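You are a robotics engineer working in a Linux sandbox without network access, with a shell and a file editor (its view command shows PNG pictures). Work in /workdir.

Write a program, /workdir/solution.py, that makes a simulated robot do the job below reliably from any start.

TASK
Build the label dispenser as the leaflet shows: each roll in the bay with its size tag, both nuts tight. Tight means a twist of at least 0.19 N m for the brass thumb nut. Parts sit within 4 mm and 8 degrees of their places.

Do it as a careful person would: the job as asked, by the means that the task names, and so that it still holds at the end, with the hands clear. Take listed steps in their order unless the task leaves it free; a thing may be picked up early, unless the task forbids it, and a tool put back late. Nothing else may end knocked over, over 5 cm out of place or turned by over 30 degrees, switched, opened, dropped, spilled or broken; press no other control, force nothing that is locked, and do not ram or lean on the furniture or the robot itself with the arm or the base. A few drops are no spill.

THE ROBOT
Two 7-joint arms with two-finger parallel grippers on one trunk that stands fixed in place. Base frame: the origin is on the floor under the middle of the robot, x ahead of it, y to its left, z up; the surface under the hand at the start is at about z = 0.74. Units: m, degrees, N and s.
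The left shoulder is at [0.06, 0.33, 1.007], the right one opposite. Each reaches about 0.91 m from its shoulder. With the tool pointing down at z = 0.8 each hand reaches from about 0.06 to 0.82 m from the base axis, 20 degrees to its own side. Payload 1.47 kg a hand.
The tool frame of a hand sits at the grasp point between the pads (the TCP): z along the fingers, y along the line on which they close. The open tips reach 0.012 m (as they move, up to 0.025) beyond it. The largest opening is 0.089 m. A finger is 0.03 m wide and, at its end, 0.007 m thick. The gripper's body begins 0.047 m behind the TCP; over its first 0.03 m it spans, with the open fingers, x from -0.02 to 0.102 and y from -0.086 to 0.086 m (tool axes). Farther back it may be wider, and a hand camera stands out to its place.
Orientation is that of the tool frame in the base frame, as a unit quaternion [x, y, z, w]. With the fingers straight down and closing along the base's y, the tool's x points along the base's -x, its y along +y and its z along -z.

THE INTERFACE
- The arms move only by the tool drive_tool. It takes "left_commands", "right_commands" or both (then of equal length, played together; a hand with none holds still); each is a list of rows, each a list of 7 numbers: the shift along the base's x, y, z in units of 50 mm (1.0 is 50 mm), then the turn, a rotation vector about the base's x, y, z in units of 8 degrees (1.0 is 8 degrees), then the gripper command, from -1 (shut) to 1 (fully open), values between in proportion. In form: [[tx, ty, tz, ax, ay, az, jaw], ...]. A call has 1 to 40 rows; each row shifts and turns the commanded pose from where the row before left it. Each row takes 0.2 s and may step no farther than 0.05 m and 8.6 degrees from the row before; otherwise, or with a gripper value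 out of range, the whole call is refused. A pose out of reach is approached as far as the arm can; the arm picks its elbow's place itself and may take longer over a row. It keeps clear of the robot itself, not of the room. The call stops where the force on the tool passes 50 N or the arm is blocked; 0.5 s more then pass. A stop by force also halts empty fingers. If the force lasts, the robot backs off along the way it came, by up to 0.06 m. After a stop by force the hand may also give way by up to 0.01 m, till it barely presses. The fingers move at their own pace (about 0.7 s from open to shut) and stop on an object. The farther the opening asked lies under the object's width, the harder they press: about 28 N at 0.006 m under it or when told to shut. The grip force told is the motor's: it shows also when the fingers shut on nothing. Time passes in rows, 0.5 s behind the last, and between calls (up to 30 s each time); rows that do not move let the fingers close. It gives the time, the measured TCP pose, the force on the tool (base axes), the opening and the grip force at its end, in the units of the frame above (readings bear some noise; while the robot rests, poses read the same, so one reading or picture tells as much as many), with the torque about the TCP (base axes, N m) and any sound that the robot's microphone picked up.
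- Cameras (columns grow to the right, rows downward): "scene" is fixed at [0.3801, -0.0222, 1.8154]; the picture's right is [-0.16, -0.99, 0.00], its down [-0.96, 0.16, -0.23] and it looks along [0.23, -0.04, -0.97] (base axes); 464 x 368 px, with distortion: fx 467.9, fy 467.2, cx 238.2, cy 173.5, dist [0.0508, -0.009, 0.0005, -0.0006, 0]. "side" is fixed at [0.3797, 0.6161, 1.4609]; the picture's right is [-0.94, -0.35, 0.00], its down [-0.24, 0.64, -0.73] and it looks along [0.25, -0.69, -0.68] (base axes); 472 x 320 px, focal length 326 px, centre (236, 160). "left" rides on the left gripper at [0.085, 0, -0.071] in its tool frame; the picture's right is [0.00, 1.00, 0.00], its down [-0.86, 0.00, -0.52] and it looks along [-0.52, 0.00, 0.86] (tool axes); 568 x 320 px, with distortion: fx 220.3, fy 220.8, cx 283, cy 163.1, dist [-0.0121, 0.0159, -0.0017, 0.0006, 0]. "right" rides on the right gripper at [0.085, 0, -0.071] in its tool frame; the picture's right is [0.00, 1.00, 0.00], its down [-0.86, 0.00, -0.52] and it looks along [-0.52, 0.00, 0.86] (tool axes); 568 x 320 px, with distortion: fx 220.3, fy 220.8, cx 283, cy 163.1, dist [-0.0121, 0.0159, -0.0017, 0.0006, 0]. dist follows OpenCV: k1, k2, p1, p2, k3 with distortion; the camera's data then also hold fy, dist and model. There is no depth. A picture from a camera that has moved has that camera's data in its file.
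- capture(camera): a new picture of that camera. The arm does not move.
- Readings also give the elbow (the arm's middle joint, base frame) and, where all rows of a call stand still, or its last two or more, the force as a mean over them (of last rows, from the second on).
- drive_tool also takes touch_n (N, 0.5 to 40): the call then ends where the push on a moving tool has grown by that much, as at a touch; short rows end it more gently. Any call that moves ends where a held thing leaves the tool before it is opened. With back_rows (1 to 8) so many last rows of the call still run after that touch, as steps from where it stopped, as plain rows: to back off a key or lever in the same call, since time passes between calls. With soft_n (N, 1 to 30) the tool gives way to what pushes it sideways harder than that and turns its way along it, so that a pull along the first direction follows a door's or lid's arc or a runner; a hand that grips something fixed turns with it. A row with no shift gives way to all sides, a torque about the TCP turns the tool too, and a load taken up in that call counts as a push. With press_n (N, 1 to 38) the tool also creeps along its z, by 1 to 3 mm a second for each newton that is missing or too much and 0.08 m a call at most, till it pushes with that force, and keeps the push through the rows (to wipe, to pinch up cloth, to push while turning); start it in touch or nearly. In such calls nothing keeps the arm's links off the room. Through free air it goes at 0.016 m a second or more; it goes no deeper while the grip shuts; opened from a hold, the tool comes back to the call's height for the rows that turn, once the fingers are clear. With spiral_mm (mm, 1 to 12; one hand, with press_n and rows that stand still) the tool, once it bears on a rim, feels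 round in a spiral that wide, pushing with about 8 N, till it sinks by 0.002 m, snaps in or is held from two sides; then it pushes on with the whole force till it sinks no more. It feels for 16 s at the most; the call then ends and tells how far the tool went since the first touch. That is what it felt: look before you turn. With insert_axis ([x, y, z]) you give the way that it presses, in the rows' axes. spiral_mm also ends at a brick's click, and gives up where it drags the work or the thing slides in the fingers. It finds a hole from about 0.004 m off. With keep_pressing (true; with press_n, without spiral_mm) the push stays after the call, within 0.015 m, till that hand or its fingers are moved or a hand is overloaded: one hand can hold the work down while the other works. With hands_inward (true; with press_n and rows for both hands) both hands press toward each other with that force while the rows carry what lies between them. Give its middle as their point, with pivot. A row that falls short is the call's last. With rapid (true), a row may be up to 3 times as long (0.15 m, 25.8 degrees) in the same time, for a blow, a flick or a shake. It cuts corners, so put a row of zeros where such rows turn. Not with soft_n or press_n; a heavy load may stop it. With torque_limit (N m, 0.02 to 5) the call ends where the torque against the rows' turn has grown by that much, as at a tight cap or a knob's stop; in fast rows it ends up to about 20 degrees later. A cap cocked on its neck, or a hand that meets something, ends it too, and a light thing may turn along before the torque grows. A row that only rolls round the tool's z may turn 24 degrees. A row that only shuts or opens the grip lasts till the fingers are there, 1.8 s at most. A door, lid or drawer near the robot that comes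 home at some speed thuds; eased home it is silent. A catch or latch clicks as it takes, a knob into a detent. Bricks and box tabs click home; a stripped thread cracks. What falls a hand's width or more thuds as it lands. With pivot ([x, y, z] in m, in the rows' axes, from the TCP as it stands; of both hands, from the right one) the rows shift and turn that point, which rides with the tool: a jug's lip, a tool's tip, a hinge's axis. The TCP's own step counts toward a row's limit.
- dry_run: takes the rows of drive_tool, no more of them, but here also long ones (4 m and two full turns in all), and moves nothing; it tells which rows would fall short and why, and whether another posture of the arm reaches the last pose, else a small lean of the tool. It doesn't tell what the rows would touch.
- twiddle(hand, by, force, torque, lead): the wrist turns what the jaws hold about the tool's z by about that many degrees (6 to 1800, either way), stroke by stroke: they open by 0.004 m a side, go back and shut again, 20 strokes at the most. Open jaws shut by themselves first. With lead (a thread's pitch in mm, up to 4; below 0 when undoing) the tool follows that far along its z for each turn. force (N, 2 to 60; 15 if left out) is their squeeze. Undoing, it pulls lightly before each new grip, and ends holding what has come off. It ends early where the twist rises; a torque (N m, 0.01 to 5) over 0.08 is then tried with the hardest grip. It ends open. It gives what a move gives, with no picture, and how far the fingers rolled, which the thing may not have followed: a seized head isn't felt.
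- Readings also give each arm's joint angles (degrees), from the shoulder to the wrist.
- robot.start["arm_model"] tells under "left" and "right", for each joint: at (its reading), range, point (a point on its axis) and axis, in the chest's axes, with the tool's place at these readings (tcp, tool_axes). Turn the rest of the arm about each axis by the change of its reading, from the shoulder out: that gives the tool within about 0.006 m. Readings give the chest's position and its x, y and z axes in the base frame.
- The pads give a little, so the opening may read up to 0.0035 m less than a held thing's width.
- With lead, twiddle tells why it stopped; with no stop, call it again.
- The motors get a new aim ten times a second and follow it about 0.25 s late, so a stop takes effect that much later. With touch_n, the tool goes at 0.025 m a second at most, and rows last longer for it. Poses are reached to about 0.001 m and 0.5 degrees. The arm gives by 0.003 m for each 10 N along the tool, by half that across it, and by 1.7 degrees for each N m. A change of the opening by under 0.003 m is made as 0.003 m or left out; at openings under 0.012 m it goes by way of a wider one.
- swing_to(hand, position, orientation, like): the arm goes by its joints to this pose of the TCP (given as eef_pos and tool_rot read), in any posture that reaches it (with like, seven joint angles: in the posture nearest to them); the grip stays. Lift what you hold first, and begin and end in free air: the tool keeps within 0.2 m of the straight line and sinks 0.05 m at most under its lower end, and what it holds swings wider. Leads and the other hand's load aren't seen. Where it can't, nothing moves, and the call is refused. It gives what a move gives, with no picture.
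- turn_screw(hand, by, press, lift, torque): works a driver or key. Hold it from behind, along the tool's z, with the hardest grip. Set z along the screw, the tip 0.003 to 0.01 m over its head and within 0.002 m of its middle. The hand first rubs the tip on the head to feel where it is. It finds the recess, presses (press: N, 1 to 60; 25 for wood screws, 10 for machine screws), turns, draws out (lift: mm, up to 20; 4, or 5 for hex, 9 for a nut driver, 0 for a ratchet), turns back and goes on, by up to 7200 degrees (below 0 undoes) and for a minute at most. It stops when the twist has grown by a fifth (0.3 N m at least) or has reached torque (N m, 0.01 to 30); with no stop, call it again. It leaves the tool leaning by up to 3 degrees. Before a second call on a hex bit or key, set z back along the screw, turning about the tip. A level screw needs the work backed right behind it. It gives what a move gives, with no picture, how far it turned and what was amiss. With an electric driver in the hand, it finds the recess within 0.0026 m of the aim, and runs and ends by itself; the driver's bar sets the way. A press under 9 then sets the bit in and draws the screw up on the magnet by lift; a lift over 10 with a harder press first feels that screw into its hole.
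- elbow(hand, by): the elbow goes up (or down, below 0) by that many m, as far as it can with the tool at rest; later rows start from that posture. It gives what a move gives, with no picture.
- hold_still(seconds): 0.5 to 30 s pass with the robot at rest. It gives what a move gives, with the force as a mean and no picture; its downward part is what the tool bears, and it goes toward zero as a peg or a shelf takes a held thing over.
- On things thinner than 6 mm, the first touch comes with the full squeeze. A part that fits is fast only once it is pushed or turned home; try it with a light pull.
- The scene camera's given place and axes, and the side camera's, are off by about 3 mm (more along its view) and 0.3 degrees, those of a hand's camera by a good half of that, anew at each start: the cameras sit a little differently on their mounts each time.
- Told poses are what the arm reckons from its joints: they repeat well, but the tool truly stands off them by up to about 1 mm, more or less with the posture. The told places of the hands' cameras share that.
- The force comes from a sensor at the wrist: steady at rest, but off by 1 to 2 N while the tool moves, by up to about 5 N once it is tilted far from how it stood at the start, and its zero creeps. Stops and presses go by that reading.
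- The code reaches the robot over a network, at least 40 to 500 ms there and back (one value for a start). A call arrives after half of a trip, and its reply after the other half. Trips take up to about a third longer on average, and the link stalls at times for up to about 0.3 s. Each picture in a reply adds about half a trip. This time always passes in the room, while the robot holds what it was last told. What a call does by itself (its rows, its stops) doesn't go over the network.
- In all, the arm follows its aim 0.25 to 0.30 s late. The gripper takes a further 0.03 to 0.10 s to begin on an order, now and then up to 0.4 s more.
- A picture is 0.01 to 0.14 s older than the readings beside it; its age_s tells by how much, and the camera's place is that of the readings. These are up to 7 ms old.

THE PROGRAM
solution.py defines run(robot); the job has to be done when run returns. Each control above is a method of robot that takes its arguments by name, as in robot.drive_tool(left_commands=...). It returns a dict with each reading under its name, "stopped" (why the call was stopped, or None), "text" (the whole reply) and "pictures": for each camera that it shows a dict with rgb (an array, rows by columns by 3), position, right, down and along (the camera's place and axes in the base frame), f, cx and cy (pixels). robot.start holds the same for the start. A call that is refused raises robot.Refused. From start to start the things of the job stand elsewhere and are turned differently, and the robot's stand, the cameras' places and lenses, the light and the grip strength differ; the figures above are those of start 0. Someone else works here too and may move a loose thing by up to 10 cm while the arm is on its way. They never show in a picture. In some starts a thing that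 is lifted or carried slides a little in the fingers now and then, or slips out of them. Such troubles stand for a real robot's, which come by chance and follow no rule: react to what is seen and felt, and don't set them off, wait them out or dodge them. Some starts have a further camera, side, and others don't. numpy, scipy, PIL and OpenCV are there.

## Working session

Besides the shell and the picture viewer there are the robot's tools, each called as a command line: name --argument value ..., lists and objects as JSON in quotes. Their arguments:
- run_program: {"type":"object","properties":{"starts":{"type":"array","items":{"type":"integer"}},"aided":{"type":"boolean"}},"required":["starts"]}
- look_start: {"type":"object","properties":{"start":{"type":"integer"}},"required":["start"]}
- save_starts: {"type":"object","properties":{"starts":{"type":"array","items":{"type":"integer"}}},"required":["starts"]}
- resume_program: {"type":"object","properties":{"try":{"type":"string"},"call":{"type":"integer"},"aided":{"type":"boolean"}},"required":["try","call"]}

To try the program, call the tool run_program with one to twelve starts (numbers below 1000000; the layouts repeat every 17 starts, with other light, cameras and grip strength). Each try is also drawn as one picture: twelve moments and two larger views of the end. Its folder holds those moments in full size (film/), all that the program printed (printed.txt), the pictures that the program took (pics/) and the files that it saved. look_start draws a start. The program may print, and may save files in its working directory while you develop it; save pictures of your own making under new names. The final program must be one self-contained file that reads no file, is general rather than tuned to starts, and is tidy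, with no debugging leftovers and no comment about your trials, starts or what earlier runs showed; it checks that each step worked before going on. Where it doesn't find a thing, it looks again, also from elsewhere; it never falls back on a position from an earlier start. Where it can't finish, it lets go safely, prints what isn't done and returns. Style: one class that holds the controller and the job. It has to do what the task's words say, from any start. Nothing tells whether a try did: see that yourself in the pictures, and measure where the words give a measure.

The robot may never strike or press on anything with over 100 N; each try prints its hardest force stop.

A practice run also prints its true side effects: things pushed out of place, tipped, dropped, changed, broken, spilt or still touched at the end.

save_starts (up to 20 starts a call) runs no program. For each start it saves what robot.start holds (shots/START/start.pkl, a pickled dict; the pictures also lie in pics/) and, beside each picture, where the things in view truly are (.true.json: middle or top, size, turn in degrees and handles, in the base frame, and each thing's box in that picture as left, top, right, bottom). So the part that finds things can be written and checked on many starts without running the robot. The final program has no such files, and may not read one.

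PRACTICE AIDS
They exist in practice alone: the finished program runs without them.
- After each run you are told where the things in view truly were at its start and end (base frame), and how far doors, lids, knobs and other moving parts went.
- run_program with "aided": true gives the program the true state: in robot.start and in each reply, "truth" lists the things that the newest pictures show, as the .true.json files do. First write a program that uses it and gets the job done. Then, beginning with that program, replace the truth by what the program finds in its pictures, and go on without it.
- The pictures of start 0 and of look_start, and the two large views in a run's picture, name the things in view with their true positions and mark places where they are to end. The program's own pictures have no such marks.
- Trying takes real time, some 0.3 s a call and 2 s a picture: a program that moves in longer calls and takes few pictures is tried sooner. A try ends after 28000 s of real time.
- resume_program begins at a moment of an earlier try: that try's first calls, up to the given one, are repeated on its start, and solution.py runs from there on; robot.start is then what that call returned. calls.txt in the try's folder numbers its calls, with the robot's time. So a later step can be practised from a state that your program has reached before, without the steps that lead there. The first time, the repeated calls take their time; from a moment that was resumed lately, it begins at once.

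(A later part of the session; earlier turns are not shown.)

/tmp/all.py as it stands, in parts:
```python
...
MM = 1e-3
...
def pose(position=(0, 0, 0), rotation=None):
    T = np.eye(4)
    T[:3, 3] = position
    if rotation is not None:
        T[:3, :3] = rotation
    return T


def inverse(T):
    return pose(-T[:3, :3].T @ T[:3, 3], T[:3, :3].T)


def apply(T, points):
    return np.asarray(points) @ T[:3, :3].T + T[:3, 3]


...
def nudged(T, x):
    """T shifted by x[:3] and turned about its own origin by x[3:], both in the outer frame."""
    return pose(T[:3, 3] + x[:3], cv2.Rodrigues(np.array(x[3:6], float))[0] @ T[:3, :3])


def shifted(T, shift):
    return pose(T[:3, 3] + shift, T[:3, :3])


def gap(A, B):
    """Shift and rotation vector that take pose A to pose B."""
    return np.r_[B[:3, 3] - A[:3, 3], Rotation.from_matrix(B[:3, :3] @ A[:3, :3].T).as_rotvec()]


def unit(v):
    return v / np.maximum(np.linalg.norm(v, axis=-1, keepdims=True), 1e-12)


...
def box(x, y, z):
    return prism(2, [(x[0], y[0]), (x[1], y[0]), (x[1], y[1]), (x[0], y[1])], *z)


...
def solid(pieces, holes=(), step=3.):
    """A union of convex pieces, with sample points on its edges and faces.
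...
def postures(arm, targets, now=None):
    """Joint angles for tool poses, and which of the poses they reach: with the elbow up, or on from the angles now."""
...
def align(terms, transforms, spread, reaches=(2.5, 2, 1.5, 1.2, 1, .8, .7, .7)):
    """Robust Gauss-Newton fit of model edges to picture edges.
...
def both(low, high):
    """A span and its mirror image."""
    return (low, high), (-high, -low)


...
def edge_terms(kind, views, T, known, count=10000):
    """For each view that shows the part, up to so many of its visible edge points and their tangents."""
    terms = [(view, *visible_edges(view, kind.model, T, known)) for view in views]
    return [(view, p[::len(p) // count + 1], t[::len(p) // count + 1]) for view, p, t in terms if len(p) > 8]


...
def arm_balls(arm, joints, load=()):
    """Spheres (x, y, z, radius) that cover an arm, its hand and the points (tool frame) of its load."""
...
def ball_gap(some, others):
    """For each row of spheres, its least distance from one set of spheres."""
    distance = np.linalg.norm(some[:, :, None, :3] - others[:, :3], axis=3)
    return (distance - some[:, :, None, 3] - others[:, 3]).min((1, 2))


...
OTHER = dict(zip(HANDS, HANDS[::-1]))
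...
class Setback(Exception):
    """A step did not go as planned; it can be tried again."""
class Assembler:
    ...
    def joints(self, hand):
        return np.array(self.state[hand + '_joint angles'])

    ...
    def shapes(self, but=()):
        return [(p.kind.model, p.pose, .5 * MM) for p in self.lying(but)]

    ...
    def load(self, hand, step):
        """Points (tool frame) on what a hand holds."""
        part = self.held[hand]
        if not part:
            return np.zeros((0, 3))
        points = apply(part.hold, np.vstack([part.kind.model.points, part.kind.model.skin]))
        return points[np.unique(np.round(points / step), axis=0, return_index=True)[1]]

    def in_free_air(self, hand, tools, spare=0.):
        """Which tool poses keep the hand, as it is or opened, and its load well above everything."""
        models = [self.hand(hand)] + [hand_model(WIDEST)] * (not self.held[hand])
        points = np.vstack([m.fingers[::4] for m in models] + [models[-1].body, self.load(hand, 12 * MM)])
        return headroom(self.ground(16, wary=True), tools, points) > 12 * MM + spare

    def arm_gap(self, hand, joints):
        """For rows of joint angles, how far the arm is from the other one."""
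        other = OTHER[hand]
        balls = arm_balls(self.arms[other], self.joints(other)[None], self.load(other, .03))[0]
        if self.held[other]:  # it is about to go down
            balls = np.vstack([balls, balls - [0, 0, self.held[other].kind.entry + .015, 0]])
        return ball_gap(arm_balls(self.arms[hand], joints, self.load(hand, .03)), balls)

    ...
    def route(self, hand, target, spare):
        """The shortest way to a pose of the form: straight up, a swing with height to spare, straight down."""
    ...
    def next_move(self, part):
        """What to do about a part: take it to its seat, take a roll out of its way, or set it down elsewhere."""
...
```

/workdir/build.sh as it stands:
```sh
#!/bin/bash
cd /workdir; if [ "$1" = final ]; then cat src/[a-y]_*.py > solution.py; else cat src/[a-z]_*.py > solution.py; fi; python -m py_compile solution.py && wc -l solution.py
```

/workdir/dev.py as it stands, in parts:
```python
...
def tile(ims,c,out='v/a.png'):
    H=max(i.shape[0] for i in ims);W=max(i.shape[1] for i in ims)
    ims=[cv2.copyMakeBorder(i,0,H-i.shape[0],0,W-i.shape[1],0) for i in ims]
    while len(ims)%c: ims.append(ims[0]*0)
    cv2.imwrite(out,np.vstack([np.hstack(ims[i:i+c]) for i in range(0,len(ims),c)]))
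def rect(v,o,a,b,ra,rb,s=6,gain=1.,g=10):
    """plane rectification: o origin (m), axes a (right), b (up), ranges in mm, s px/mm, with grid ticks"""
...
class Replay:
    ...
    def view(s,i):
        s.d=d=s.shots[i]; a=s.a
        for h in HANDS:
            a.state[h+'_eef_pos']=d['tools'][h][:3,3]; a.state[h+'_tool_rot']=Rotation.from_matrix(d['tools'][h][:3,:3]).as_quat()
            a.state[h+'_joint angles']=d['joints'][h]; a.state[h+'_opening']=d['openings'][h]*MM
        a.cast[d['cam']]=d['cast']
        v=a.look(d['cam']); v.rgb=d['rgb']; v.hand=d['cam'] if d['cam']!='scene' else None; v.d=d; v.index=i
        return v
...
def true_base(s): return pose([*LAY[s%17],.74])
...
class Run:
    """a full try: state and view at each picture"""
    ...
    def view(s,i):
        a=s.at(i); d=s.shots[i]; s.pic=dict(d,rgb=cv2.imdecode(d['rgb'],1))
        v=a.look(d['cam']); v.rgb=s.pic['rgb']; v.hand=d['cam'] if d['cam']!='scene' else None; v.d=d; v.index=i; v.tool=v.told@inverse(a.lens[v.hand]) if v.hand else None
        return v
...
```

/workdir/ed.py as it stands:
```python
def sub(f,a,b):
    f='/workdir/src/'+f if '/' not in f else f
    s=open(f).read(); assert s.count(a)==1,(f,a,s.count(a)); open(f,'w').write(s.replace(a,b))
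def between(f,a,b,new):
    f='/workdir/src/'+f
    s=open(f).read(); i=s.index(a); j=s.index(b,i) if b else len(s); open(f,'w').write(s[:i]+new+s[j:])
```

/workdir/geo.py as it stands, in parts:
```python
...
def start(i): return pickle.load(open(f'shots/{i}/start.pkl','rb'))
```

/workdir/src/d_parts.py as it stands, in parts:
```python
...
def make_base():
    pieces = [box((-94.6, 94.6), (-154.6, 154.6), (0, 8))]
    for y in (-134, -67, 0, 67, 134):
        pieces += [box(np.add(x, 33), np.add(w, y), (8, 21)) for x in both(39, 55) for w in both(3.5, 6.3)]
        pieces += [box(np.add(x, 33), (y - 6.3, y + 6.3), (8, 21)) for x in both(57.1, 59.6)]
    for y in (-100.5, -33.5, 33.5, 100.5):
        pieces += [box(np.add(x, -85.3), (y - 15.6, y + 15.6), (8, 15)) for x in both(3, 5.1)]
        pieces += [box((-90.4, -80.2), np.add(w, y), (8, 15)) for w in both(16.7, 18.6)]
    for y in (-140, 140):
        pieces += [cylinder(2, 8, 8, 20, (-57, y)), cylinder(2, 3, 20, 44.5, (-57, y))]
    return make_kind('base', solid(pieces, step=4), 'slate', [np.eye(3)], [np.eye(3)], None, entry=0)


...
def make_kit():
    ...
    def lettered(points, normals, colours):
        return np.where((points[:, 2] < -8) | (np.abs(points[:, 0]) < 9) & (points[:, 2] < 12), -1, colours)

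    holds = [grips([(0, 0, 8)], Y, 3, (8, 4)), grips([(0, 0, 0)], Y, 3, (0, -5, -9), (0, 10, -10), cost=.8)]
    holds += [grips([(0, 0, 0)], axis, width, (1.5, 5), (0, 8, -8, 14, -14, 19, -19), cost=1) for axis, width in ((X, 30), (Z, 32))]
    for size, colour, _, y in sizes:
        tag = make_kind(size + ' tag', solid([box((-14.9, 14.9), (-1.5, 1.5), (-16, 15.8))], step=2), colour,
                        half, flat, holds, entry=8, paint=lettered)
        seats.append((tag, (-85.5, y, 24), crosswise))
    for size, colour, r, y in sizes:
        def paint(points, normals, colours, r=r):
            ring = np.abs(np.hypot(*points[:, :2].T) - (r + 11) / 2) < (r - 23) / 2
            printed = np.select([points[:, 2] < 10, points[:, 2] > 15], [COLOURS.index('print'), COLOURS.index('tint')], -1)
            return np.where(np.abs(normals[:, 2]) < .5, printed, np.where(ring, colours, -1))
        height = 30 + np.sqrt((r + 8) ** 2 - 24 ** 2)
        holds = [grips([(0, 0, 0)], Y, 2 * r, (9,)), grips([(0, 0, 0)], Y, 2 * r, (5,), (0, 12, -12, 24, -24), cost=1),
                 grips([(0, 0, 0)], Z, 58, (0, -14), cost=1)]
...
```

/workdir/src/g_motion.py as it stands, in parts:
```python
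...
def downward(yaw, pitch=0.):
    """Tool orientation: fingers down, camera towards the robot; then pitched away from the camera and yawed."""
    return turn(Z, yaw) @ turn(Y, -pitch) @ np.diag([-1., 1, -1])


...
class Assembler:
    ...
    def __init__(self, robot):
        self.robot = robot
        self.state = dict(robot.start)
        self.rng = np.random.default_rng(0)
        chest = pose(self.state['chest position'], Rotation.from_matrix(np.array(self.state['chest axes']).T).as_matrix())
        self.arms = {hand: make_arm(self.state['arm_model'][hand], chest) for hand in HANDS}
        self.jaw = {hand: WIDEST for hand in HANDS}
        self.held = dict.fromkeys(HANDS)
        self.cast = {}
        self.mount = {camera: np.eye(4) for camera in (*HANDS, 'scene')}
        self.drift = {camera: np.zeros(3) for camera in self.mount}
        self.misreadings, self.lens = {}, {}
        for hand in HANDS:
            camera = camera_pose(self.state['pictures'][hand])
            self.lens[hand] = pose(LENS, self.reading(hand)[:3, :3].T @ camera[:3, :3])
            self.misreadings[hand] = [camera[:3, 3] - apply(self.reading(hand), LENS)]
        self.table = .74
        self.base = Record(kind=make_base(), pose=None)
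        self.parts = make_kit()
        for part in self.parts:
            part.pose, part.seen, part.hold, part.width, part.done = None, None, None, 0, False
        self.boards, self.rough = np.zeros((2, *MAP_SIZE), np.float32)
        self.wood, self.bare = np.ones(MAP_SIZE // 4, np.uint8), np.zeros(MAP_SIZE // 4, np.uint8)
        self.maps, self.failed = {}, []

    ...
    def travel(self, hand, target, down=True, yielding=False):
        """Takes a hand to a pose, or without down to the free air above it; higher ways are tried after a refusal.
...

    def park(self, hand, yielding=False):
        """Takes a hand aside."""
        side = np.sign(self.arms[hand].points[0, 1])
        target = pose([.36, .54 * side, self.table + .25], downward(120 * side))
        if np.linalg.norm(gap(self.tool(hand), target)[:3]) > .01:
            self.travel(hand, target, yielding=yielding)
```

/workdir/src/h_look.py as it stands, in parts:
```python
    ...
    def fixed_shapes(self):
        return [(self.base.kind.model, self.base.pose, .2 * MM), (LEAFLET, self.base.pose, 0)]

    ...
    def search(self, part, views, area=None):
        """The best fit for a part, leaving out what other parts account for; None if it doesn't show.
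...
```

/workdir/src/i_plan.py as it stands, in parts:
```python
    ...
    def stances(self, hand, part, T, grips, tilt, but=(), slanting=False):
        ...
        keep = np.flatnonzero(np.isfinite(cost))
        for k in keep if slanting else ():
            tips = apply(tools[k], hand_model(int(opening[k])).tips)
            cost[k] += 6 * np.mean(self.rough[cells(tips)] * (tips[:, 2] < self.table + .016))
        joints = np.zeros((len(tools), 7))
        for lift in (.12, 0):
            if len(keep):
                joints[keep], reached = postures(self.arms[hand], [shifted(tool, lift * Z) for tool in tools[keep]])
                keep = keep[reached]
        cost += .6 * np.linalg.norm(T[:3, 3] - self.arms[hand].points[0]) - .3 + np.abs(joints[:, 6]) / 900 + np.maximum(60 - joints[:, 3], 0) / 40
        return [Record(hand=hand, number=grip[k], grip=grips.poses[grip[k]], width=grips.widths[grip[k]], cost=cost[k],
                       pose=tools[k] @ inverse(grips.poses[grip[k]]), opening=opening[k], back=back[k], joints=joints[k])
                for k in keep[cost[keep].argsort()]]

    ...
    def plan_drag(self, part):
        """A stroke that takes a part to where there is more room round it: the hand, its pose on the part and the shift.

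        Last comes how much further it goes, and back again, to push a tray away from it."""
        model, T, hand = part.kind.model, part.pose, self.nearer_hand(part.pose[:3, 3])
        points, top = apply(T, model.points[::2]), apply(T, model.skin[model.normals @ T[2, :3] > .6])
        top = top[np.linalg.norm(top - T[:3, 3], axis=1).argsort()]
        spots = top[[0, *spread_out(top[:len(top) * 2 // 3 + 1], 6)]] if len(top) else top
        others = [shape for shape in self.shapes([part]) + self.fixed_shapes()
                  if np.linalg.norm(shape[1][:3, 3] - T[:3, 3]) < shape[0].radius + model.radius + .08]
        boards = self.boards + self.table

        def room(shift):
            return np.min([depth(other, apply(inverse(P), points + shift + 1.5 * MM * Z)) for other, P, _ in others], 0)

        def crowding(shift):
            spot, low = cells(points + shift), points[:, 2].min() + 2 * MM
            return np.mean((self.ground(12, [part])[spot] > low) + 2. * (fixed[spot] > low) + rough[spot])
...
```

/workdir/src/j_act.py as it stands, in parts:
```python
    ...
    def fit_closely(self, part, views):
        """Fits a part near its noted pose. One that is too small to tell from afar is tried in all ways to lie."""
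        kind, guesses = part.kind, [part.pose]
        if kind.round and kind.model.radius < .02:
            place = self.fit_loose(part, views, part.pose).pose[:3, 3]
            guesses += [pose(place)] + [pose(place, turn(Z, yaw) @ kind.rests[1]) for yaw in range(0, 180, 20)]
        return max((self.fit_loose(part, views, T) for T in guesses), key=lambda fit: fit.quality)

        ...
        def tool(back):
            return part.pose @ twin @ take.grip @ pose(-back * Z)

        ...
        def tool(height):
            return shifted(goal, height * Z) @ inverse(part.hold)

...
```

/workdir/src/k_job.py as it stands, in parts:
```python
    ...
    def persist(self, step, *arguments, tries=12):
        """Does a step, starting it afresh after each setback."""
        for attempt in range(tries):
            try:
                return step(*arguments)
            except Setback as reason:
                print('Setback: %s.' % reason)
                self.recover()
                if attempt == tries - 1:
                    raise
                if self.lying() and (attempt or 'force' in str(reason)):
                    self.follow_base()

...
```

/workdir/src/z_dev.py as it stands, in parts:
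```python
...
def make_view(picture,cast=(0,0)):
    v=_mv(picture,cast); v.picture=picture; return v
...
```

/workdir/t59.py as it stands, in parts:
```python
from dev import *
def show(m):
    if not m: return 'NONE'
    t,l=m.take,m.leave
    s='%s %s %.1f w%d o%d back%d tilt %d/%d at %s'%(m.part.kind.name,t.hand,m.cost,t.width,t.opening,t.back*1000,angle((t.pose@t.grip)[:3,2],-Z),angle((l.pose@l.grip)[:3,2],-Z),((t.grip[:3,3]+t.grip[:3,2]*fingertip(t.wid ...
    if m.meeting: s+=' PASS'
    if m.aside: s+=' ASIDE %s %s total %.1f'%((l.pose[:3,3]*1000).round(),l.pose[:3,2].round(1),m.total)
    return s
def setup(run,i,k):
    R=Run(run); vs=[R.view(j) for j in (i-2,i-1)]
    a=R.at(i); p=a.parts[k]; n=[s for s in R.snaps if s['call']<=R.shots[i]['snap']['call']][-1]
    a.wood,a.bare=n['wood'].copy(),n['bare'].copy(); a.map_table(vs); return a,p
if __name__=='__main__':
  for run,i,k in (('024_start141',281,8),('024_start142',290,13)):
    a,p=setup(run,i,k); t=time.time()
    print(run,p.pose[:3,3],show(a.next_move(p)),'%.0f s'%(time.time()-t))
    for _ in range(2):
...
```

```bash
cd /workdir && for s in 146 151; do echo $s; grep -B3 "SETBACK" runs/025_start$s*/log.txt | grep -v -E "^--|=====|base|locate" | cut -c1-11,26-130 | head -34; done
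```

```text
146
c366  p88    plan nut right 6.1 w26 o38 back0 tilt 59/30 at [ 8.  0. -4.] ASIDE [330. 252. 762.]
c369  p88    SETBACK <run_path>.Setback: there is no free way for the right hand | e0.57 c0.86 s1.2
c377  p90    plan nut right 8.1 w26 o38 back0 tilt 59/29 at [-8.  0. -4.] ASIDE [330. 252. 762.]
c382  p90     REFUSED swing_to it found no way there; nothing moved [0.2538906640133675, 0.19366399604587572, 0.9327
c384  p90     REFUSED swing_to it found no way there; nothing moved [0.2538906640133675, 0.19366399604587575, 0.8927
c384  p90    SETBACK <run_path>.Setback: there is no free way for the right hand | e0.53 c0.88 s1.1
c502  p111   search nut 2 e0.83 c0.88 s1.5 [274.4 325.5 752.8] [ 1.6 -9.9  0.2]
c502  p111   plan nut right 6.0 w26 o38 back0 tilt 59/29 at [-8.  0. -4.] ASIDE [338.  76. 762.]
c504  p111   SETBACK <run_path>.Setback: there is no free way for the right hand | e0.47 c0.79 s1.4
c509  p113   plan nut right 8.0 w26 o38 back0 tilt 59/30 at [ 8.  0. -4.] ASIDE [338.  76. 762.]
c510  p113   SETBACK <run_path>.Setback: there is no free way for the right hand | e0.57 c0.86 s1.4
c533  p120   sight e0.86 c0.92 s0.7 [ 0.1 -0.2  0. ] mm [-0.   0.  -0.4] deg
c539  p120   clasped w25.2 off -0.5
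c540  p120      stop drive_tool right stopped in row 5 (right hand): the held thing left the tool; the comma z53.7 F
c540  p120   SETBACK <run_path>.Setback: stopped in row 5 (right hand): the held thing left the tool; the commanded 
c561  p126   plan nut right 9.6 w26 o38 back0 tilt 46/44 at [-4.  0. -8.]
c561  p126   SETBACK <run_path>.Setback: no hand can get at the nut | e0.50 c0.64 s1.1
c579  p132   plan nut right 9.6 w26 o38 back0 tilt 46/44 at [-4.  0. -8.]
c580  p132   SETBACK <run_path>.Setback: there is no free way for the right hand | e0.56 c0.86 s1.3
c642  p142    REFUSED swing_to it found no way there; nothing moved [0.296704640438434, -0.06320156390516196, 0.8792
c645  p142    REFUSED swing_to it found no way there; nothing moved [0.3374593175596981, -0.04917905749449629, 0.974
c647  p142    short 12.1 F [-0.5 -0.5  0.6]
c649  p142   SETBACK <run_path>.Setback: there is no free way for the left hand | e0.86 c0.99 s0.5
c689  p149    REFUSED swing_to it found no way there; nothing moved [0.32880295564457324, -0.059109572159350386, 0.8
c691  p149    REFUSED swing_to it found no way there; nothing moved [0.32880295564457324, -0.059109572159350386, 0.9
c693  p149    short 11.8 F [-1.7 -0.3  2.1]
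c695  p149   SETBACK <run_path>.Setback: there is no free way for the right hand | e0.80 c0.97 s0.5
c733  p156    REFUSED swing_to it found no way there; nothing moved [0.32879294808120113, -0.06792788362968667, 0.89
c735  p156    REFUSED swing_to it found no way there; nothing moved [0.32879294808120113, -0.06792788362968667, 0.89
c737  p156    short 12.0 F [-0.8 -0.9  0.6]
c739  p156   SETBACK <run_path>.Setback: there is no free way for the left hand | e0.88 c0.98 s0.5
c931  p195   sight e0.85 c0.73 s0.6 [0.1 0.2 0.2] mm [-0.  -0.   0.5] deg
c935  p195   clasped w2.7 off 0.2
c936  p195      stop drive_tool left stopped in row 7 (left hand): the held thing left the tool; the comman z78.8 F 
151
c86   p29    sight e0.86 c0.64 s0.3 [-0.   0.7  0.1] mm [ 0.   0.  -0.2] deg
c90   p29    clasped w4.1 off -0.1
c92   p29       stop drive_tool right stopped in row 3 (right hand): the held thing left the tool; the comma z139.4 
c92   p29    SETBACK <run_path>.Setback: stopped in row 3 (right hand): the held thing left the tool; the commanded 
c357  p90    sight e0.94 c0.91 s0.4 [-0.9  0.1 -0.2] mm [-0.  -0.  -0.1] deg
c361  p90    clasped w18.0 off -0.6
c362  p90       stop drive_tool right stopped in row 7 (right hand): the held thing left the tool; the comma z67.9 F
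c362  p90    SETBACK <run_path>.Setback: stopped in row 7 (right hand): the held thing left the tool; the commanded 
c547  p126   plan nut right 5.3 w26 o38 back0 tilt 29/59 at [-2.  0.  1.] ASIDE [346.  32. 762.]
c548  p126   SETBACK <run_path>.Setback: there is no free way for the right hand | e0.82 c0.69 s1.5
c553  p128   plan nut right 7.3 w26 o38 back0 tilt 29/59 at [-2.  0.  1.] ASIDE [346.  32. 762.]
c554  p128   SETBACK <run_path>.Setback: there is no free way for the right hand | e0.87 c0.67 s1.2
c567  p134   plan nut right 8.6 w26 o38 back0 tilt 59/30 at [ 8.  0. -4.] ASIDE [346.  32. 762.]
c568  p134   SETBACK <run_path>.Setback: there is no free way for the right hand | e0.86 c0.66 s1.2
```

```bash
cd /workdir && export OMP_NUM_THREADS=1 OPENBLAS_NUM_THREADS=1 && python - <<'E'
import glob,re,numpy as np
np.set_printoptions(precision=1,suppress=True,linewidth=200)
vec=lambda s: np.array([float(x) for x in re.search(r'\[([^\]]*)\]',s).group(1).split()])
ok=[];bad=[];rnd=[]
for f in sorted(glob.glob('runs/025*/log.txt')):
    name=None;d=None
    for l in open(f):
        if '=====' in l: name=l.split()[-1]; d=np.zeros(3); first=True
        if name!='tag': continue
        if 'INJECTED OFFSET' in l: d=vec(l)
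        m=re.search(r'   short ([\d.]+)',l)
        if m and float(m.group(1))>4.5 and first: bad.append(d[:2]); first=False
        if 'ROUND' in l: rnd.append(np.r_[(d+vec(l))[:2],vec(l)[2]])
        if '  sits' in l and first: ok.append(d[:2]); first=False
print('ok',np.array(ok).T);print('bad',np.array(bad).T);print('round',np.array(rnd).T)
E
cat > t63.py <<'E'
from t59 import *
for run,i,k in (('025_start146',113,9),('025_start151',126,9)):
    R=Run(run); L=[l for l in open(glob.glob('runs/%s/log.txt'%run)[0]) if '=====' in l and int(l.split()[1][1:])<=i]; k=int(L[-1].split('=====')[1].split()[0])
    a,p=setup(run,i,k); vs=[R.view(j) for j in (i-2,i-1)]; p.pose=a.fit_closely(p,vs).pose
    m=a.next_move(p); print(p.pose[:3,3],show(m)); t=m.take; T=t.pose@t.grip; print(T[:3,3],T[:3,2],t.joints,a.joints(t.hand),a.tool(OTHER[t.hand])[:3,3])
    lifts=np.array([0, .025, .05, .08, .12, .16, .2, .25]); P=np.array([shifted(T,l*Z) for l in lifts]); J,r=postures(a.arms[t.hand],P)
    print(r*1,a.in_free_air(t.hand,P)*1,a.arm_gap(t.hand,J)); w=a.route(t.hand,T,0); print(w and w.crowded)
E
python t63.py
```

```text
ok [[ 0.  -2.1 -2.4  0.   0.2 -1.6 -1.8 -1.2  0.   0.  -2.4  0. ]
 [ 0.  -1.1 -0.4  0.   2.4  1.7  1.5  2.1  0.   0.   0.3  0. ]]
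bad [[ 1.8  1.8  1.5  2.2  0.  -1.4 -1.4  0.   0.   1.1  1.6  0.   2.3 -0.3]
 [ 1.6 -1.5  1.9  0.9  0.  -2.  -1.9  0.   0.   2.1  1.8  0.  -0.6 -2.4]]
round [[ 6.7  6.8  7.5  6.9 -1.3 -0.6  0.2  0.3 -0.6 -0.1 -0.6 -0.4 -0.8 -0.4 -1.3  0.3 -1.3 -1.   6.2 -0.2 -1.2  0.  -1.1  6.7  0.4 -1.6 -1.   0.5 -1.5]
 [ 3.   3.2  3.8  2.2 -0.8 -1.2 -1.4 -1.6 -0.9 -2.5 -1.4 -0.6  1.5  1.5  0.9  2.1  1.3  1.1  1.7 -1.2 -0.4  1.3  1.9 -0.3  1.2  1.   1.2  1.4  0.5]
 [ 2.8  1.4  0.8  1.5  3.1 -1.6 -1.4 -1.3 -1.5 -1.8 -1.3 -1.3 -0.8  0.1  1.2  2.1  1.8  3.6  0.3  0.1  0.6  1.4  0.3 -0.4  0.2  0.5  1.1  0.9  0.5]]
[0.27 0.33 0.75] nut right 6.0 w26 o38 back0 tilt 59/30 at [ 8.  0. -4.] ASIDE [338.  76. 762.] [ 0. -0.  1.] total 6.2
[0.26 0.33 0.77] [ 0.87 -0.03 -0.5 ] [ 89.67  63.78   0.    65.01 -64.83  73.02 125.47] [ 13.4   0.3   4.1 134.5  36.2  38.8 -89.7] [0.36 0.54 0.99]
[1 1 1 1 1 1 1 1] [0 1 1 1 1 1 1 1] [-0.08 -0.09 -0.1  -0.12 -0.13 -0.12 -0.13 -0.13]
True
[0.28 0.24 0.75] nut right 5.3 w26 o38 back0 tilt 29/59 at [-2.  0.  1.] ASIDE [346.  32. 762.] [0. 0. 1.] total 5.4
[0.26 0.24 0.77] [ 0.49 -0.09 -0.87] [ 79.17  41.36   0.    93.87 -39.43  51.94 -63.44] [-34.6 -21.1  -0.2 134.   -0.3  67.1 -94.8] [0.28 0.26 0.85]
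[1 1 1 1 1 1 1 1] [0 0 0 1 1 1 1 1] [-0.06 -0.07 -0.07 -0.07 -0.09 -0.1  -0.1  -0.1 ]
True
```

```bash
cd /workdir && export OMP_NUM_THREADS=1 OPENBLAS_NUM_THREADS=1 && python - <<'E'
import glob,re,numpy as np
np.set_printoptions(precision=1,suppress=True,linewidth=200)
vec=lambda s: np.array([float(x) for x in re.search(r'\[([^\]]*)\]',s).group(1).split()])
for want in (('cheek','divider'),('strip','nut')):
  ok=[];bad=[];rnd=[]
  for f in sorted(glob.glob('runs/025*/log.txt')):
    name=None;d=None
    for l in open(f):
        if '=====' in l: name=l.split()[-1]; d=np.zeros(3); first=True
        if name not in want: continue
        if 'INJECTED OFFSET' in l: d=vec(l)
        m=re.search(r'   short ([\d.]+)',l)
        if m and float(m.group(1))>4.5 and first: bad.append(d[:2]); first=False
        if 'ROUND' in l: rnd.append(np.r_[(d+vec(l))[:2],vec(l)[2]])
        if '  sits' in l and first:
            first=False
            if d.any(): (ok if 'True' in l else bad).append(d[:2])
  print(want,'ok',np.array(ok).T);print('bad',np.array(bad).T);print('round',np.array(rnd).T)
E
cat > t64.py <<'E'
from dev import *
def slots(x0):
    P=[]
    for y in (-100.5, -33.5, 33.5, 100.5):
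        P += [box(np.add(x, x0), (y - 15.6, y + 15.6), (8, 15)) for x in both(3, 5.1)]+[box((x0-5.1, x0+5.1), np.add(w, y), (8, 15)) for w in both(16.7, 18.6)]
    return Record(model=solid(P,step=2),probes=None)
k=slots(-85.3)
for run in ('025_start106','025_start139','025_start155'):
    R=Run(run); vs=[R.view(i) for i in range(1,7)]; a=R.a
    T=a.base.pose; terms=edge_terms(k,vs,T,[],2000)
    x=align(terms,lambda x:[inverse(v.pose)@nudged(T,np.r_[x,0,0,0]) for v,_,_ in terms],[2*MM]*3)[0]; print(run,x*1000,(T[:3,3]-true_base(R.n)[:3,3])*1000)
E
python t64.py; grep -h "^c[0-9 ]*p7 .* base" runs/02[245]*/log.txt | cut -c26-60 | tr '\n' ';'
```

```text
('cheek', 'divider') ok [[-2.2 -1.8]
 [-1.   1.6]]
bad [[ 0.1  0.4 -1.6  0.  -2.3  0.   2.2 -1.8 -0.2 -2.4 -2.3  1.5  0.   0.   2.2]
 [ 2.4  2.4  1.8  0.  -0.6  0.  -0.9  1.6  2.4  0.2  0.6 -1.9  0.   0.   1. ]]
round [[-0.4 -1.5 -1.  -0.6 -0.7  0.2 -0.6  0.7 -2.3  0.3  0.2  0.1]
 [ 0.3  0.5  0.5 -0.1  1.4  0.6 -0.6  0.1  0.9 -0.3 -1.   0. ]
 [ 2.3  1.9  1.1  1.3  8.1  2.   1.7  1.9  8.1  1.3  0.7  1.4]]
('strip', 'nut') ok []
bad [[-1.4  2.4 -0.4  2.3  0.   0.   0.   0.   0.   0.   1.2  0.   0. ]
 [-1.9 -0.1  2.4  0.7  0.   0.   0.   0.   0.   0.   2.1  0.   0. ]]
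round [[-0.4 -0.6  0.1  0.1 -1.7]
 [ 0.1  0.5  1.6  0.3  0. ]
 [ 1.3  1.   1.9  0.8  1.2]]
025_start106 [-0.31 -0.07  1.72] [0.09 0.72 0.5 ]
025_start139 [-0.29 -0.05  2.1 ] [-0.36  0.83 -0.61]
025_start155 [-1.05 -0.08  0.83] [-0.54  0.77 -0.44]
base [600.1   0.7 740.4] 0.00 [(arr;base [600.4  -0.2 740.1] 0.11 [(arr;base [650.4 -99.4 739.4] -0.02 [(ar;base [599.5   0.6 740.8] -0.05 [(ar;base [ 600.2 -149.1  741.4] 0.02 [(;base [650.2 -49.8 739.3] -0.01 [(ar;base [499.8 -49.2 739.4] 0.24 [(arr;base [499.9  -0.  740.1] 0.12 [(arr;base [550.3   0.8 739.6] -0.01 [(ar;base [500.1  -0.8 739.8] -0.05 [(ar;base [649.1  -0.1 739.7] 0.01 [(arr;base [600.1   0.7 740.5] -0.03 [(ar;base [ 600.9 -148.8  741.5] -0.01 [;base [499.6 -49.2 739.4] 0.22 [(arr;base [500.1  -0.8 739.8] -0.03 [(ar;base [500.2 -99.2 740. ] 0.30 [(arr;base [649.5 -49.2 739.6] 0.02 [(arr;
```

```bash
cd /workdir && export OMP_NUM_THREADS=1 OPENBLAS_NUM_THREADS=1 && cat > e1.py <<'E'
from ed import *
sub('d_parts.py',"np.add(x, -85.3), (y - 15.6, y + 15.6), (8, 15))","np.add(x, -85.9), (y - 15.6, y + 15.6), (8, 15.5))")
sub('d_parts.py',"box((-90.4, -80.2), np.add(w, y), (8, 15))","box((-91, -80.8), np.add(w, y), (8, 15.5))")
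sub('d_parts.py',"(-85.5, y, 24)","(-86.2, y, 24)")
between('g_motion.py',"    def park(self","","""    def parking(self, hand):
        \"\"\"The pose in which a hand waits, out of the way.\"\"\"
        side = np.sign(self.arms[hand].points[0, 1])
        return pose([.36, .54 * side, self.table + .25], downward(120 * side))

    def park(self, hand, yielding=False):
        if np.linalg.norm(gap(self.tool(hand), self.parking(hand))[:3]) > .01:
            self.travel(hand, self.parking(hand), yielding=yielding)
""")
sub('g_motion.py',"""        self.table = .74
""","""        self.table = .74
        self.parked = {hand: arm_balls(arm, postures(arm, self.parking(hand))[0])[0] for hand, arm in self.arms.items()}
""")
sub('i_plan.py',"""                keep = keep[reached]
""","""                keep = keep[reached & (ball_gap(arm_balls(self.arms[hand], joints[keep]), self.parked[OTHER[hand]]) > .025)]
""")
E
python e1.py; cat > t65.py <<'E'
from t59 import *
for run,i in (('025_start146',113),('025_start151',126)):
    R=Run(run); L=[l for l in open(glob.glob('runs/%s/log.txt'%run)[0]) if '=====' in l and int(l.split()[1][1:])<=i]; k=int(L[-1].split('=====')[1].split()[0])
    a,p=setup(run,i,k); vs=[R.view(j) for j in (i-2,i-1)]; p.pose=a.fit_closely(p,vs).pose
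    t=time.time(); m=a.next_move(p); print(p.pose[:3,3],show(m),'%.0f s'%(time.time()-t))
    try: h,T,s,sp=a.plan_drag(p); print('drag',h,s*1000)
    except Setback as e: print(e)
E
python t65.py; for s in 146 151; do grep -B12 -m1 "plan nut .* tilt [2-5][0-9]/" runs/025_start$s*/log.txt | cut -c7-11,26-135; done
```

```text
[0.27 0.33 0.75] nut left 1.2 w26 o38 back0 tilt 15/14 at [-0.  0.  9.] ASIDE [274. 132. 758.] [-1.  0. -0.] total 9.3 76 s
no hand can get at the nut
[0.28 0.24 0.75] nut right 0.9 w26 o38 back0 tilt 0/0 at [2. 0. 3.] ASIDE [278.  80. 758.] [-1. -0.  0.] total 9.1 85 s
no hand can get at the nut
p77    hold 1.3 e0.93 c0.81 s0.8 [-0.   0.2 -0.8] mm [ 0.  -0.2  0. ] deg
p77     short 2.1 F [-0.6  0.4  2.4]
p79    sits True e0.95 c0.86 s1.2 [-0.   0.3  0.5] mm [-0.1 -0.4 -0.3] deg
p79  ===== 8 red strip
p81    locate red strip e0.80 c0.99 s1.4 [359.9  -1.4 758. ] axis [ 0. -0. 10.] moved 1.9
p81    plan red strip right 0.2 w18 o30 back0 tilt 0/0 at [0. 0. 5.]
p82    sight e0.97 c0.99 s0.4 [ 0.2 -0.  -0. ] mm [-0. -0.  0.] deg
p82    clasped w18.0 off -0.1
p84    hold 1.0 e0.90 c0.99 s0.8 [-0.2 -0.3 -0.7] mm [ 0.  -0.1  0. ] deg
p86    sits True e0.94 c0.99 s1.2 [ 0.2 -0.6  0.4] mm [-0.1 -0.3  0. ] deg
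p86  ===== 9 nut
p88    locate nut e0.83 c0.93 s1.4 [270.9 196.9 752.2] axis [-9.8 -1.8  0.1] moved 2.1
p88    plan nut right 6.1 w26 o38 back0 tilt 59/30 at [ 8.  0. -4.] ASIDE [330. 252. 762.]
p99     ROUND short 1.9 [-1.1 -0.5  1.9] mm [-0.9 -0.1 -0.1] deg t5 ['the right tool went since the first touch: [-
p101   sits True e0.94 c0.87 s1.2 [0.2 0.8 0.6] mm [-0.  -0.6 -0.1] deg
p101 ===== 8 red strip
p103   locate red strip e0.75 c0.99 s1.4 [ 361.1 -100.2  759. ] axis [-0. -0. 10.] moved 3.8
p103   plan red strip right 0.2 w18 o30 back0 tilt 0/0 at [ 0.  0. -5.]
p104   sight e0.94 c0.99 s0.4 [-0.4  0.3 -0.2] mm [ 0. -0. -0.] deg
p104   clasped w18.0 off 0.1
p106   hold 2.0 e0.92 c0.99 s0.8 [-0.5  0.7 -1. ] mm [ 0.  -0.1 -0.3] deg
p108   hold 0.6 e0.92 c0.99 s0.8 [ 0.1  0.2 -0.1] mm [ 0.  -0.1 -0. ] deg
p110   sits True e0.92 c0.99 s1.2 [-0.8 -0.2  0.5] mm [ 0.1 -0.5  0.1] deg
p110 ===== 9 nut
p112   locate nut e0.87 c0.96 s1.4 [539.9 335.6 753. ] axis [-1.1  9.9  0.3] moved 1.3
p112   plan nut left 6.0 w26 o38 back0 tilt 59/29 at [-8.  0. -4.] ASIDE [466. 188. 762.]
```

```bash
cd /workdir && for s in 146 151; do awk '/===== 9 nut/{f=1} /===== 11 /{f=0} f' runs/025_start$s*/log.txt | grep -E "plan|locate|SETB|sits|drag|INJ|ROUND|clasped" | cut -c7-11,27-118 | sed 's/<run_path>.Setback://; s/back0 //; s/w26 //' | awk '!(/locate/ && prev~/locate/){print} {prev=$0}' | grep -v "no free way" | cut -c1-92; echo; done | head -75; grep -h "plan nut" runs/0{19,2}*/log.txt | grep -v "tilt [01]/[01] " | wc -l;  grep -c "locate nut.* 75[23]\.[0-9]\] axis" runs/0{19,22}*/log.txt | grep -v ":0"
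```

```text
p88   locate nut e0.83 c0.93 s1.4 [270.9 196.9 752.2] axis [-9.8 -1.8  0.1] moved 2.1
p88   plan nut right 6.1 o38 tilt 59/30 at [ 8.  0. -4.] ASIDE [330. 252. 762.]
p90   locate nut e0.84 c0.85 s1.4 [271.  196.7 752.3] axis [-9.8 -2.   0.2] moved 0.5
p90   plan nut right 8.1 o38 tilt 59/29 at [-8.  0. -4.] ASIDE [330. 252. 762.]
p96   locate nut e0.82 c0.94 s1.4 [271.  197.1 752.4] axis [-9.9 -1.5  0.2] moved 1.1
p96   plan nut left 1.1 o38 tilt 0/0 at [ 2.  0. -4.] ASIDE [338. 324. 766.]
p97   clasped w25.2 off -0.6
p99   locate nut e0.81 c0.93 s1.3 [338.3 323.9 760.3] axis [ 0.3 10.  -0.5] moved 2.0
p99   plan nut left 3.5 o38 tilt 30/59 at [-4.  0.  0.] ASIDE [338. 252. 762.]
p100  clasped w25.8 off 1.3
p102  locate nut e0.83 c0.97 s1.1 [337.3 250.7 756.9] axis [ 0.1 -0.2 10. ] moved 5.2
p102  plan nut left 0.0 o38 tilt 0/0 at [ 0.  0. -2.]
p103  clasped w25.8 off 0.4
p107  sits True e0.79 c0.86 s1.2 [-0.6  0.1 -0.5] mm [ 1.1  1.  -0. ] deg
p109  sits True e0.84 c0.88 s1.1 [-1.1 -0.4  0.1] mm [-3.1 -0.2  0. ] deg
p111  locate nut e0.84 c0.90 s1.5 [274.4 325.5 752.8] axis [-10.    0.4   0.3] moved 32.2
p111  plan nut right 6.0 o38 tilt 59/29 at [-8.  0. -4.] ASIDE [338.  76. 762.]
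p113  locate nut e0.84 c0.90 s1.5 [274.5 325.3 753. ] axis [-10.    0.4   0.2] moved 0.4
p113  plan nut right 8.0 o38 tilt 59/30 at [ 8.  0. -4.] ASIDE [338.  76. 762.]
p119  locate nut e0.81 c0.94 s1.3 [274.3 325.5 752.8] axis [-10.    0.3   0.4] moved 0.6
p119  plan nut right 1.1 o38 tilt 0/0 at [-2.  0.  2.] ASIDE [318. -28. 766.]
p120  clasped w25.2 off -0.5
p120  SETBACK  stopped in row 5 (right hand): the held thing left the tool; th
p126  locate nut e0.80 c0.98 s1.4 [274.8 321.4 752.6] axis [-10.    0.4   0.3] moved 13.0
p126  plan nut right 9.6 o38 tilt 46/44 at [-4.  0. -8.]
p126  SETBACK  no hand can get at the nut | e0.50 c0.64 s1.1
p132  locate nut e0.80 c0.89 s1.5 [275.  321.7 752.7] axis [-10.    0.3   0.3] moved 0.4
p132  plan nut right 9.6 o38 tilt 46/44 at [-4.  0. -8.]
p138  locate nut e0.80 c0.92 s1.3 [274.9 321.5 752.6] axis [-10.    0.3   0.3] moved 0.2
p138  plan nut right 1.5 o38 tilt 0/0 at [-2.  0. -4.] ASIDE [318. -28. 766.]
p139  clasped w25.2 off -0.9
p141  locate nut e0.71 c0.94 s1.3 [317.6 -27.5 761.3] axis [-10.   -0.5  -0. ] moved 1.3
p141  plan nut left 3.4 o38 tilt 30/59 at [-4.  0.  0.] ASIDE [346. -64. 762.]
p142  clasped w25.8 off 1.4
p148  locate nut e0.81 c0.97 s1.3 [318.  -27.5 760.6] axis [-10.   -0.6   0.4] moved 0.9
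p148  plan nut right 3.5 o38 tilt 29/59 at [-4.  0.  0.] ASIDE [346. -64. 762.]
p149  clasped w25.8 off 0.2
p155  locate nut e0.80 c0.98 s0.9 [318.6 -27.7 761.1] axis [-10.   -0.6  -0.3] moved 1.2
p155  plan nut left 3.6 o38 tilt 30/59 at [-4.  0.  0.] ASIDE [346. -64. 762.]
p156  clasped w25.8 off -0.5
p162  locate nut e0.79 c0.96 s1.3 [318.5 -27.5 760.6] axis [-10.   -0.8   0.5] moved 1.1
p162  plan nut right 3.6 o38 tilt 29/59 at [-4.  0.  0.] ASIDE [346. -64. 762.]
p163  clasped w25.8 off 0.9
p165  locate nut e0.74 c0.97 s1.0 [345.5 -63.5 757.3] axis [ 0.6  0.2 10. ] moved 4.2
p165  plan nut right 0.0 o38 tilt 0/0 at [ 0.  0. -2.]
p166  clasped w25.2 off 0.0
p170  sits True e0.83 c0.79 s1.2 [-0.1  0.3  0.3] mm [ 0.   1.9 -0. ] deg
p172  sits True e0.69 c0.92 s1.1 [-0.4  0.4  0.7] mm [ 0.8 -1.6 -0. ] deg

p112  locate nut e0.87 c0.96 s1.4 [539.9 335.6 753. ] axis [-1.1  9.9  0.3] moved 1.3
p112  plan nut left 6.0 o38 tilt 59/29 at [-8.  0. -4.] ASIDE [466. 188. 762.]
p113  clasped w25.8 off 1.1
p115  locate nut e0.85 c0.95 s1.2 [465.7 188.9 756.9] axis [-0.2  0.2 10. ] moved 4.1
p115  plan nut left 0.2 o38 tilt 0/0 at [ 0.  0. -2.]
p116  clasped w25.5 off 0.7
p116  INJECTED OFFSET [ 1.9 -1.5  0. ]
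p120   ROUND short 0.8 [-1.8  1.8  0.8] mm [-0.1 -0.5 -0. ] deg t5 ['the left tool went sinc
p122  sits True e0.83 c0.75 s1.1 [-0.2  0.4 -0.2] mm [ 2. -0. -0.] deg
p124  sits True e0.67 c0.82 s1.1 [-0.3 -0.   0.7] mm [-0.5 -1.6  0. ] deg
p126  locate nut e0.79 c0.95 s1.3 [277.9 237.1 753.2] axis [-9.8  1.8  0.3] moved 1.6
p126  plan nut right 5.3 o38 tilt 29/59 at [-2.  0.  1.] ASIDE [346.  32. 762.]
p128  locate nut e0.77 c0.97 s1.1 [278.1 236.9 753.7] axis [-9.9  1.6  0.3] moved 0.8
p128  plan nut right 7.3 o38 tilt 29/59 at [-2.  0.  1.] ASIDE [346.  32. 762.]
p134  locate nut e0.79 c0.97 s1.2 [278.1 237.3 754. ] axis [-9.9  1.6  0.4] moved 0.6
p134  plan nut right 8.6 o38 tilt 59/30 at [ 8.  0. -4.] ASIDE [346.  32. 762.]
p140  locate nut e0.80 c0.97 s1.2 [278.  237.2 753.9] axis [-9.8  1.7  0.4] moved 0.4
p140  plan nut right 0.8 o38 tilt 0/0 at [-5.  0. -4.] ASIDE [278.  64. 758.]
p141  clasped w25.8 off -1.4
p143  locate nut e0.79 c0.89 s1.3 [277.8  64.7 753.5] axis [-10.   -0.1   0.3] moved 1.4
p143  plan nut left 3.3 o38 tilt 29/59 at [-4.  0.  0.] ASIDE [342. -56. 762.]
p144  clasped w25.8 off -0.2
p146  locate nut e0.77 c0.90 s1.1 [341.8 -57.8 757.9] axis [ 0.7 -0.2 10. ] moved 3.9
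p146  plan nut right 0.0 o38 tilt 0/0 at [ 0.  0. -2.]
p147  clasped w25.8 off 0.2
p147  INJECTED OFFSET [-2.   1.3  0. ]
38
runs/019_start108/log.txt:1
runs/019_start110/log.txt:1
runs/019_start111/log.txt:1
runs/019_start117/log.txt:2
runs/022_start111/log.txt:1
```

```bash
cd /workdir && export OMP_NUM_THREADS=1 OPENBLAS_NUM_THREADS=1 && python - <<'E'
import glob,re,pickle,numpy as np
np.set_printoptions(precision=0,suppress=True,linewidth=200)
seen=set()
for f in sorted(glob.glob('runs/02[245]*/log.txt')):
    for l in open(f):
        if 'REFUSED' in l:
            v=re.findall(r'\[([^\]]*)\]',l)
            if len(v)<3: continue
            p,j,fr=(np.array([float(x) for x in s.replace(',',' ').split()]) for s in v[:3])
            k=(f,tuple((j[:4]//25)))
            if k not in seen: seen.add(k); print(f[5:17],l.split('swing_to')[1][:22],p*1000,j,fr)
s=pickle.load(open('runs/025_start146/start.pkl','rb')); print(s['arm_model']['left']['range'])
J=np.array([d['joints'][h] for f in glob.glob('runs/025*/shots.pkl') for d in pickle.load(open(f,'rb')) for h in ('left','right')])
print(np.percentile(J,[0,1,5,50,95,99,100],axis=0).T)
E
```

```text
022_start111  it found no way there [681. -66. 902.] [ 35.  51.   0.  57. -10.  61. -51.] [ 17.  52.  -3.  50.   3.  78. 105.]
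024_start139  it found no way there [ 132. -431.  969.] [-116.  -70.    0.  165.   25.  109.   47.] [-68. -51.  -0. 157.  10.  99.  25.]
024_start139  it found no way there [145. 241. 945.] [ 80. -59.   0. 163. -15.  99. -30.] [ 33. -49.   0. 156.  -3.  98.  -8.]
024_start139  it found no way there [153. 431. 997.] [-86. -51.   0. 153.  20. 107.  35.] [-26. -50.  -1. 155.   8. 102.  14.]
024_start139  it found no way there [106. 191. 939.] [127. -69.   0. 171. -28. 100. -53.] [ 75. -39.   1. 147.  -8.  93. -21.]
024_start139  it found no way there [199. 352. 939.] [-67. -72.   0. 171.  28. 102.  53.] [-20. -61.   0. 163.  16.  99.  29.]
024_start139  it found no way there [ 31.  96. 997.] [120. -28.   0. 140. -22.  96. -37.] [ 76. -31.   2. 132.  -8.  91. -41.]
024_start139  it found no way there [100. 247. 933.] [ 92. -82.  -0. 171. -10. 104. -44.] [ 44. -85.   0. 169.   4.  93. -44.]
024_start139  it found no way there [101. 248. 933.] [ 92. -83.   0. 171. -10. 104. -44.] [ 44. -85.   0. 169.   4.  93. -44.]
024_start141  it found no way there [532. -26. 928.] [  22.   18.    0.  116.   80.   55. -125.] [27. 26.  1. 99. 37. 54. 80.]
024_start146  it found no way there [ 199. -301.  996.] [104. -96.   0. 167. -35. 124. -72.] [ 71. -50.  -1. 135. -27. 117. -53.]
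024_start146  it found no way there [  97. -333. 1035.] [-30. -74.  -0. 151.   4. 124.   8.] [ 20. -62.  -0. 143. -12. 120. -23.]
025_start146  it found no way there [254. 194. 933.] [ 87.  15.   0. 119. -76.  60. 126.] [ 64.  14.   0. 118. -38.  56.  39.]
025_start146  it found no way there [287. -62. 853.] [ 51.  -1.   2. 152. -43.  -1. -24.] [ 60.   7.   4. 142. -60.  32. -62.]
025_start146  it found no way there [337. -49. 975.] [ 42.  -9.   0. 163. -27. -35.  14.] [ 47.  -9.   8. 152. -30.   3. -37.]
025_start146  it found no way there [329. -68. 856.] [ 79.  19.   0. 125. -69.  68. 142.] [ 61.   7.   2. 142. -57.  33. -63.]
025_start151  it found no way there [234. -41. 816.] [ 54.   1.   1. 162. -32. -14. -37.] [ 62. -20.   1. 163. -51.  35. -73.]
025_start151  it found no way there [333. -41. 935.] [ 44.  -1.   0. 165. -20. -45.   6.] [ 52. -11.   2. 164. -33.  -5. -36.]
[[-175.0, 175.0], [-116.0, 118.0], [-175.0, 175.0], [-3.0, 181.0], [-175.0, 175.0], [-95.0, 178.0], [-175.0, 175.0]]
[[ -52.  -35.  -34.   20.   51.   67.   80.]
 [ -61.  -53.  -31.   12.   46.   54.   60.]
 [ -31.   -7.   -2.    1.    5.   17.   22.]
 [  41.   54.   63.  123.  165.  170.  172.]
 [-123. -109.  -86.   -0.   59.   92.  119.]
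 [ -20.   -3.    8.   51.   96.   98.  104.]
 [-164. -160. -117.  -48.   80.  141.  166.]]
```

```bash
cd /workdir && export OMP_NUM_THREADS=1 OPENBLAS_NUM_THREADS=1 && cat > e1.py <<'E'
from ed import *
sub('i_plan.py',"""        cost += .6 * np.linalg.norm(T[:3, 3] - self.arms[hand].points[0]) - .3 + np.abs(joints[:, 6]) / 900 + np.maximum(60 - joints[:, 3], 0) / 40
""","""        cost += .6 * np.linalg.norm(T[:3, 3] - self.arms[hand].points[0]) - .3 + np.abs(joints[:, 6]) / 900
        cost += np.maximum(60 - joints[:, 3], 0) / 40 + np.maximum(20 - joints[:, 5], 0) / 20
        cost += 20 * np.maximum(.22 - (tools @ pose(-.25 * Z))[:, 0, 3], 0)  # the wrist is cramped near the robot's stand
""")
sub('i_plan.py',"""        others = [shape for shape in self.shapes([part]) + self.fixed_shapes()
                  if np.linalg.norm""","""        others = self.fixed_shapes() + [shape for shape in self.shapes([part])
                                        if np.linalg.norm""")
sub('k_job.py',"            except Setback as reason:","            except (Setback, self.robot.Refused) as reason:")
sub('k_job.py',"""                if attempt == tries - 1:
                    raise
""","""                if attempt == tries - 1:
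                    raise Setback(str(reason)) from reason
""")
E
python e1.py; cat > t66.py <<'E'
from dev import *
ims=[]
for s in range(17):
    st=pickle.load(open('shots/%d/start.pkl'%s,'rb')); best=None
    o=apply(true_base(s),[.125,0,0]); up=unit(np.array([.265,0,.3]))
    for c in st['pictures']:
        if c in('scene',):
            v=make_view(st['pictures'][c]); v.rgb=np.asarray(st['pictures'][c]['rgb'])
            ims.append(rect(v,o,-Y,up,(-215,195),(0,330),s=.62,g=1000))
tile(ims,6)
E
python t66.py
```

```text
(no output)
```

View /workdir/v/a.png

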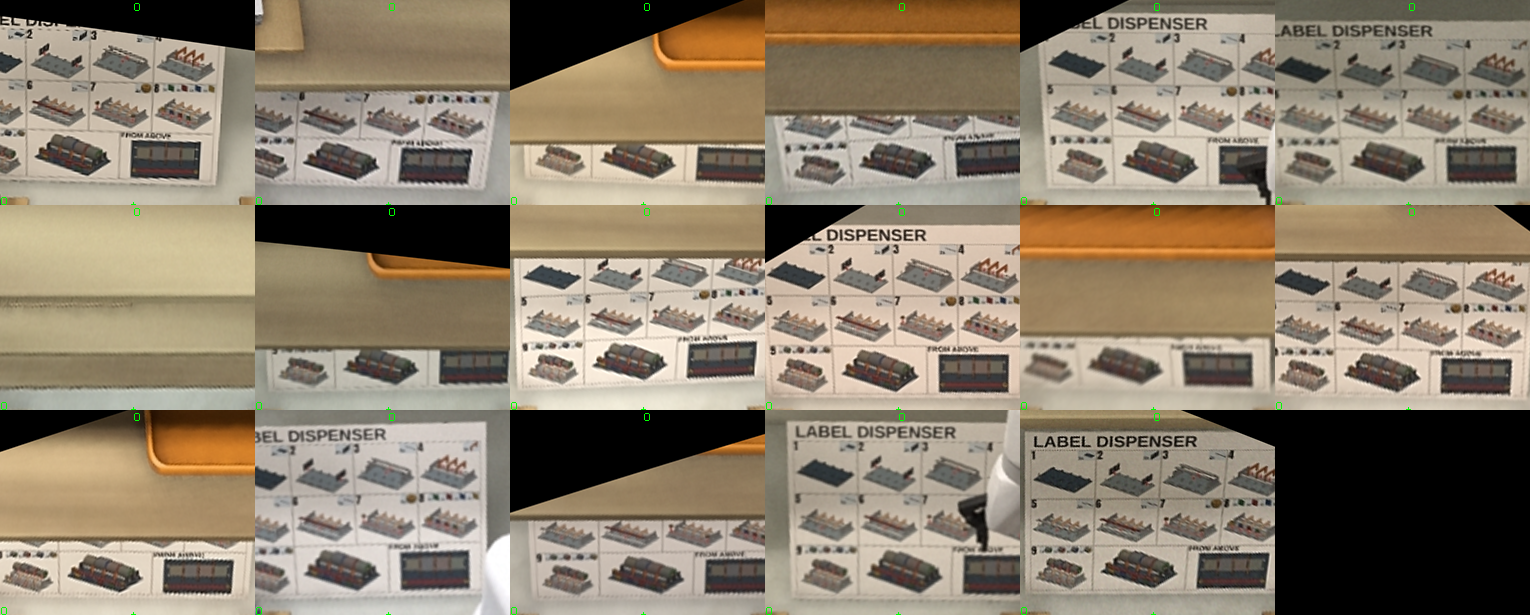

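```bash
cd /workdir && ./build.sh && tail -1 solution.py
```

```text
2304 solution.py
def _dev(a): a.work()
```

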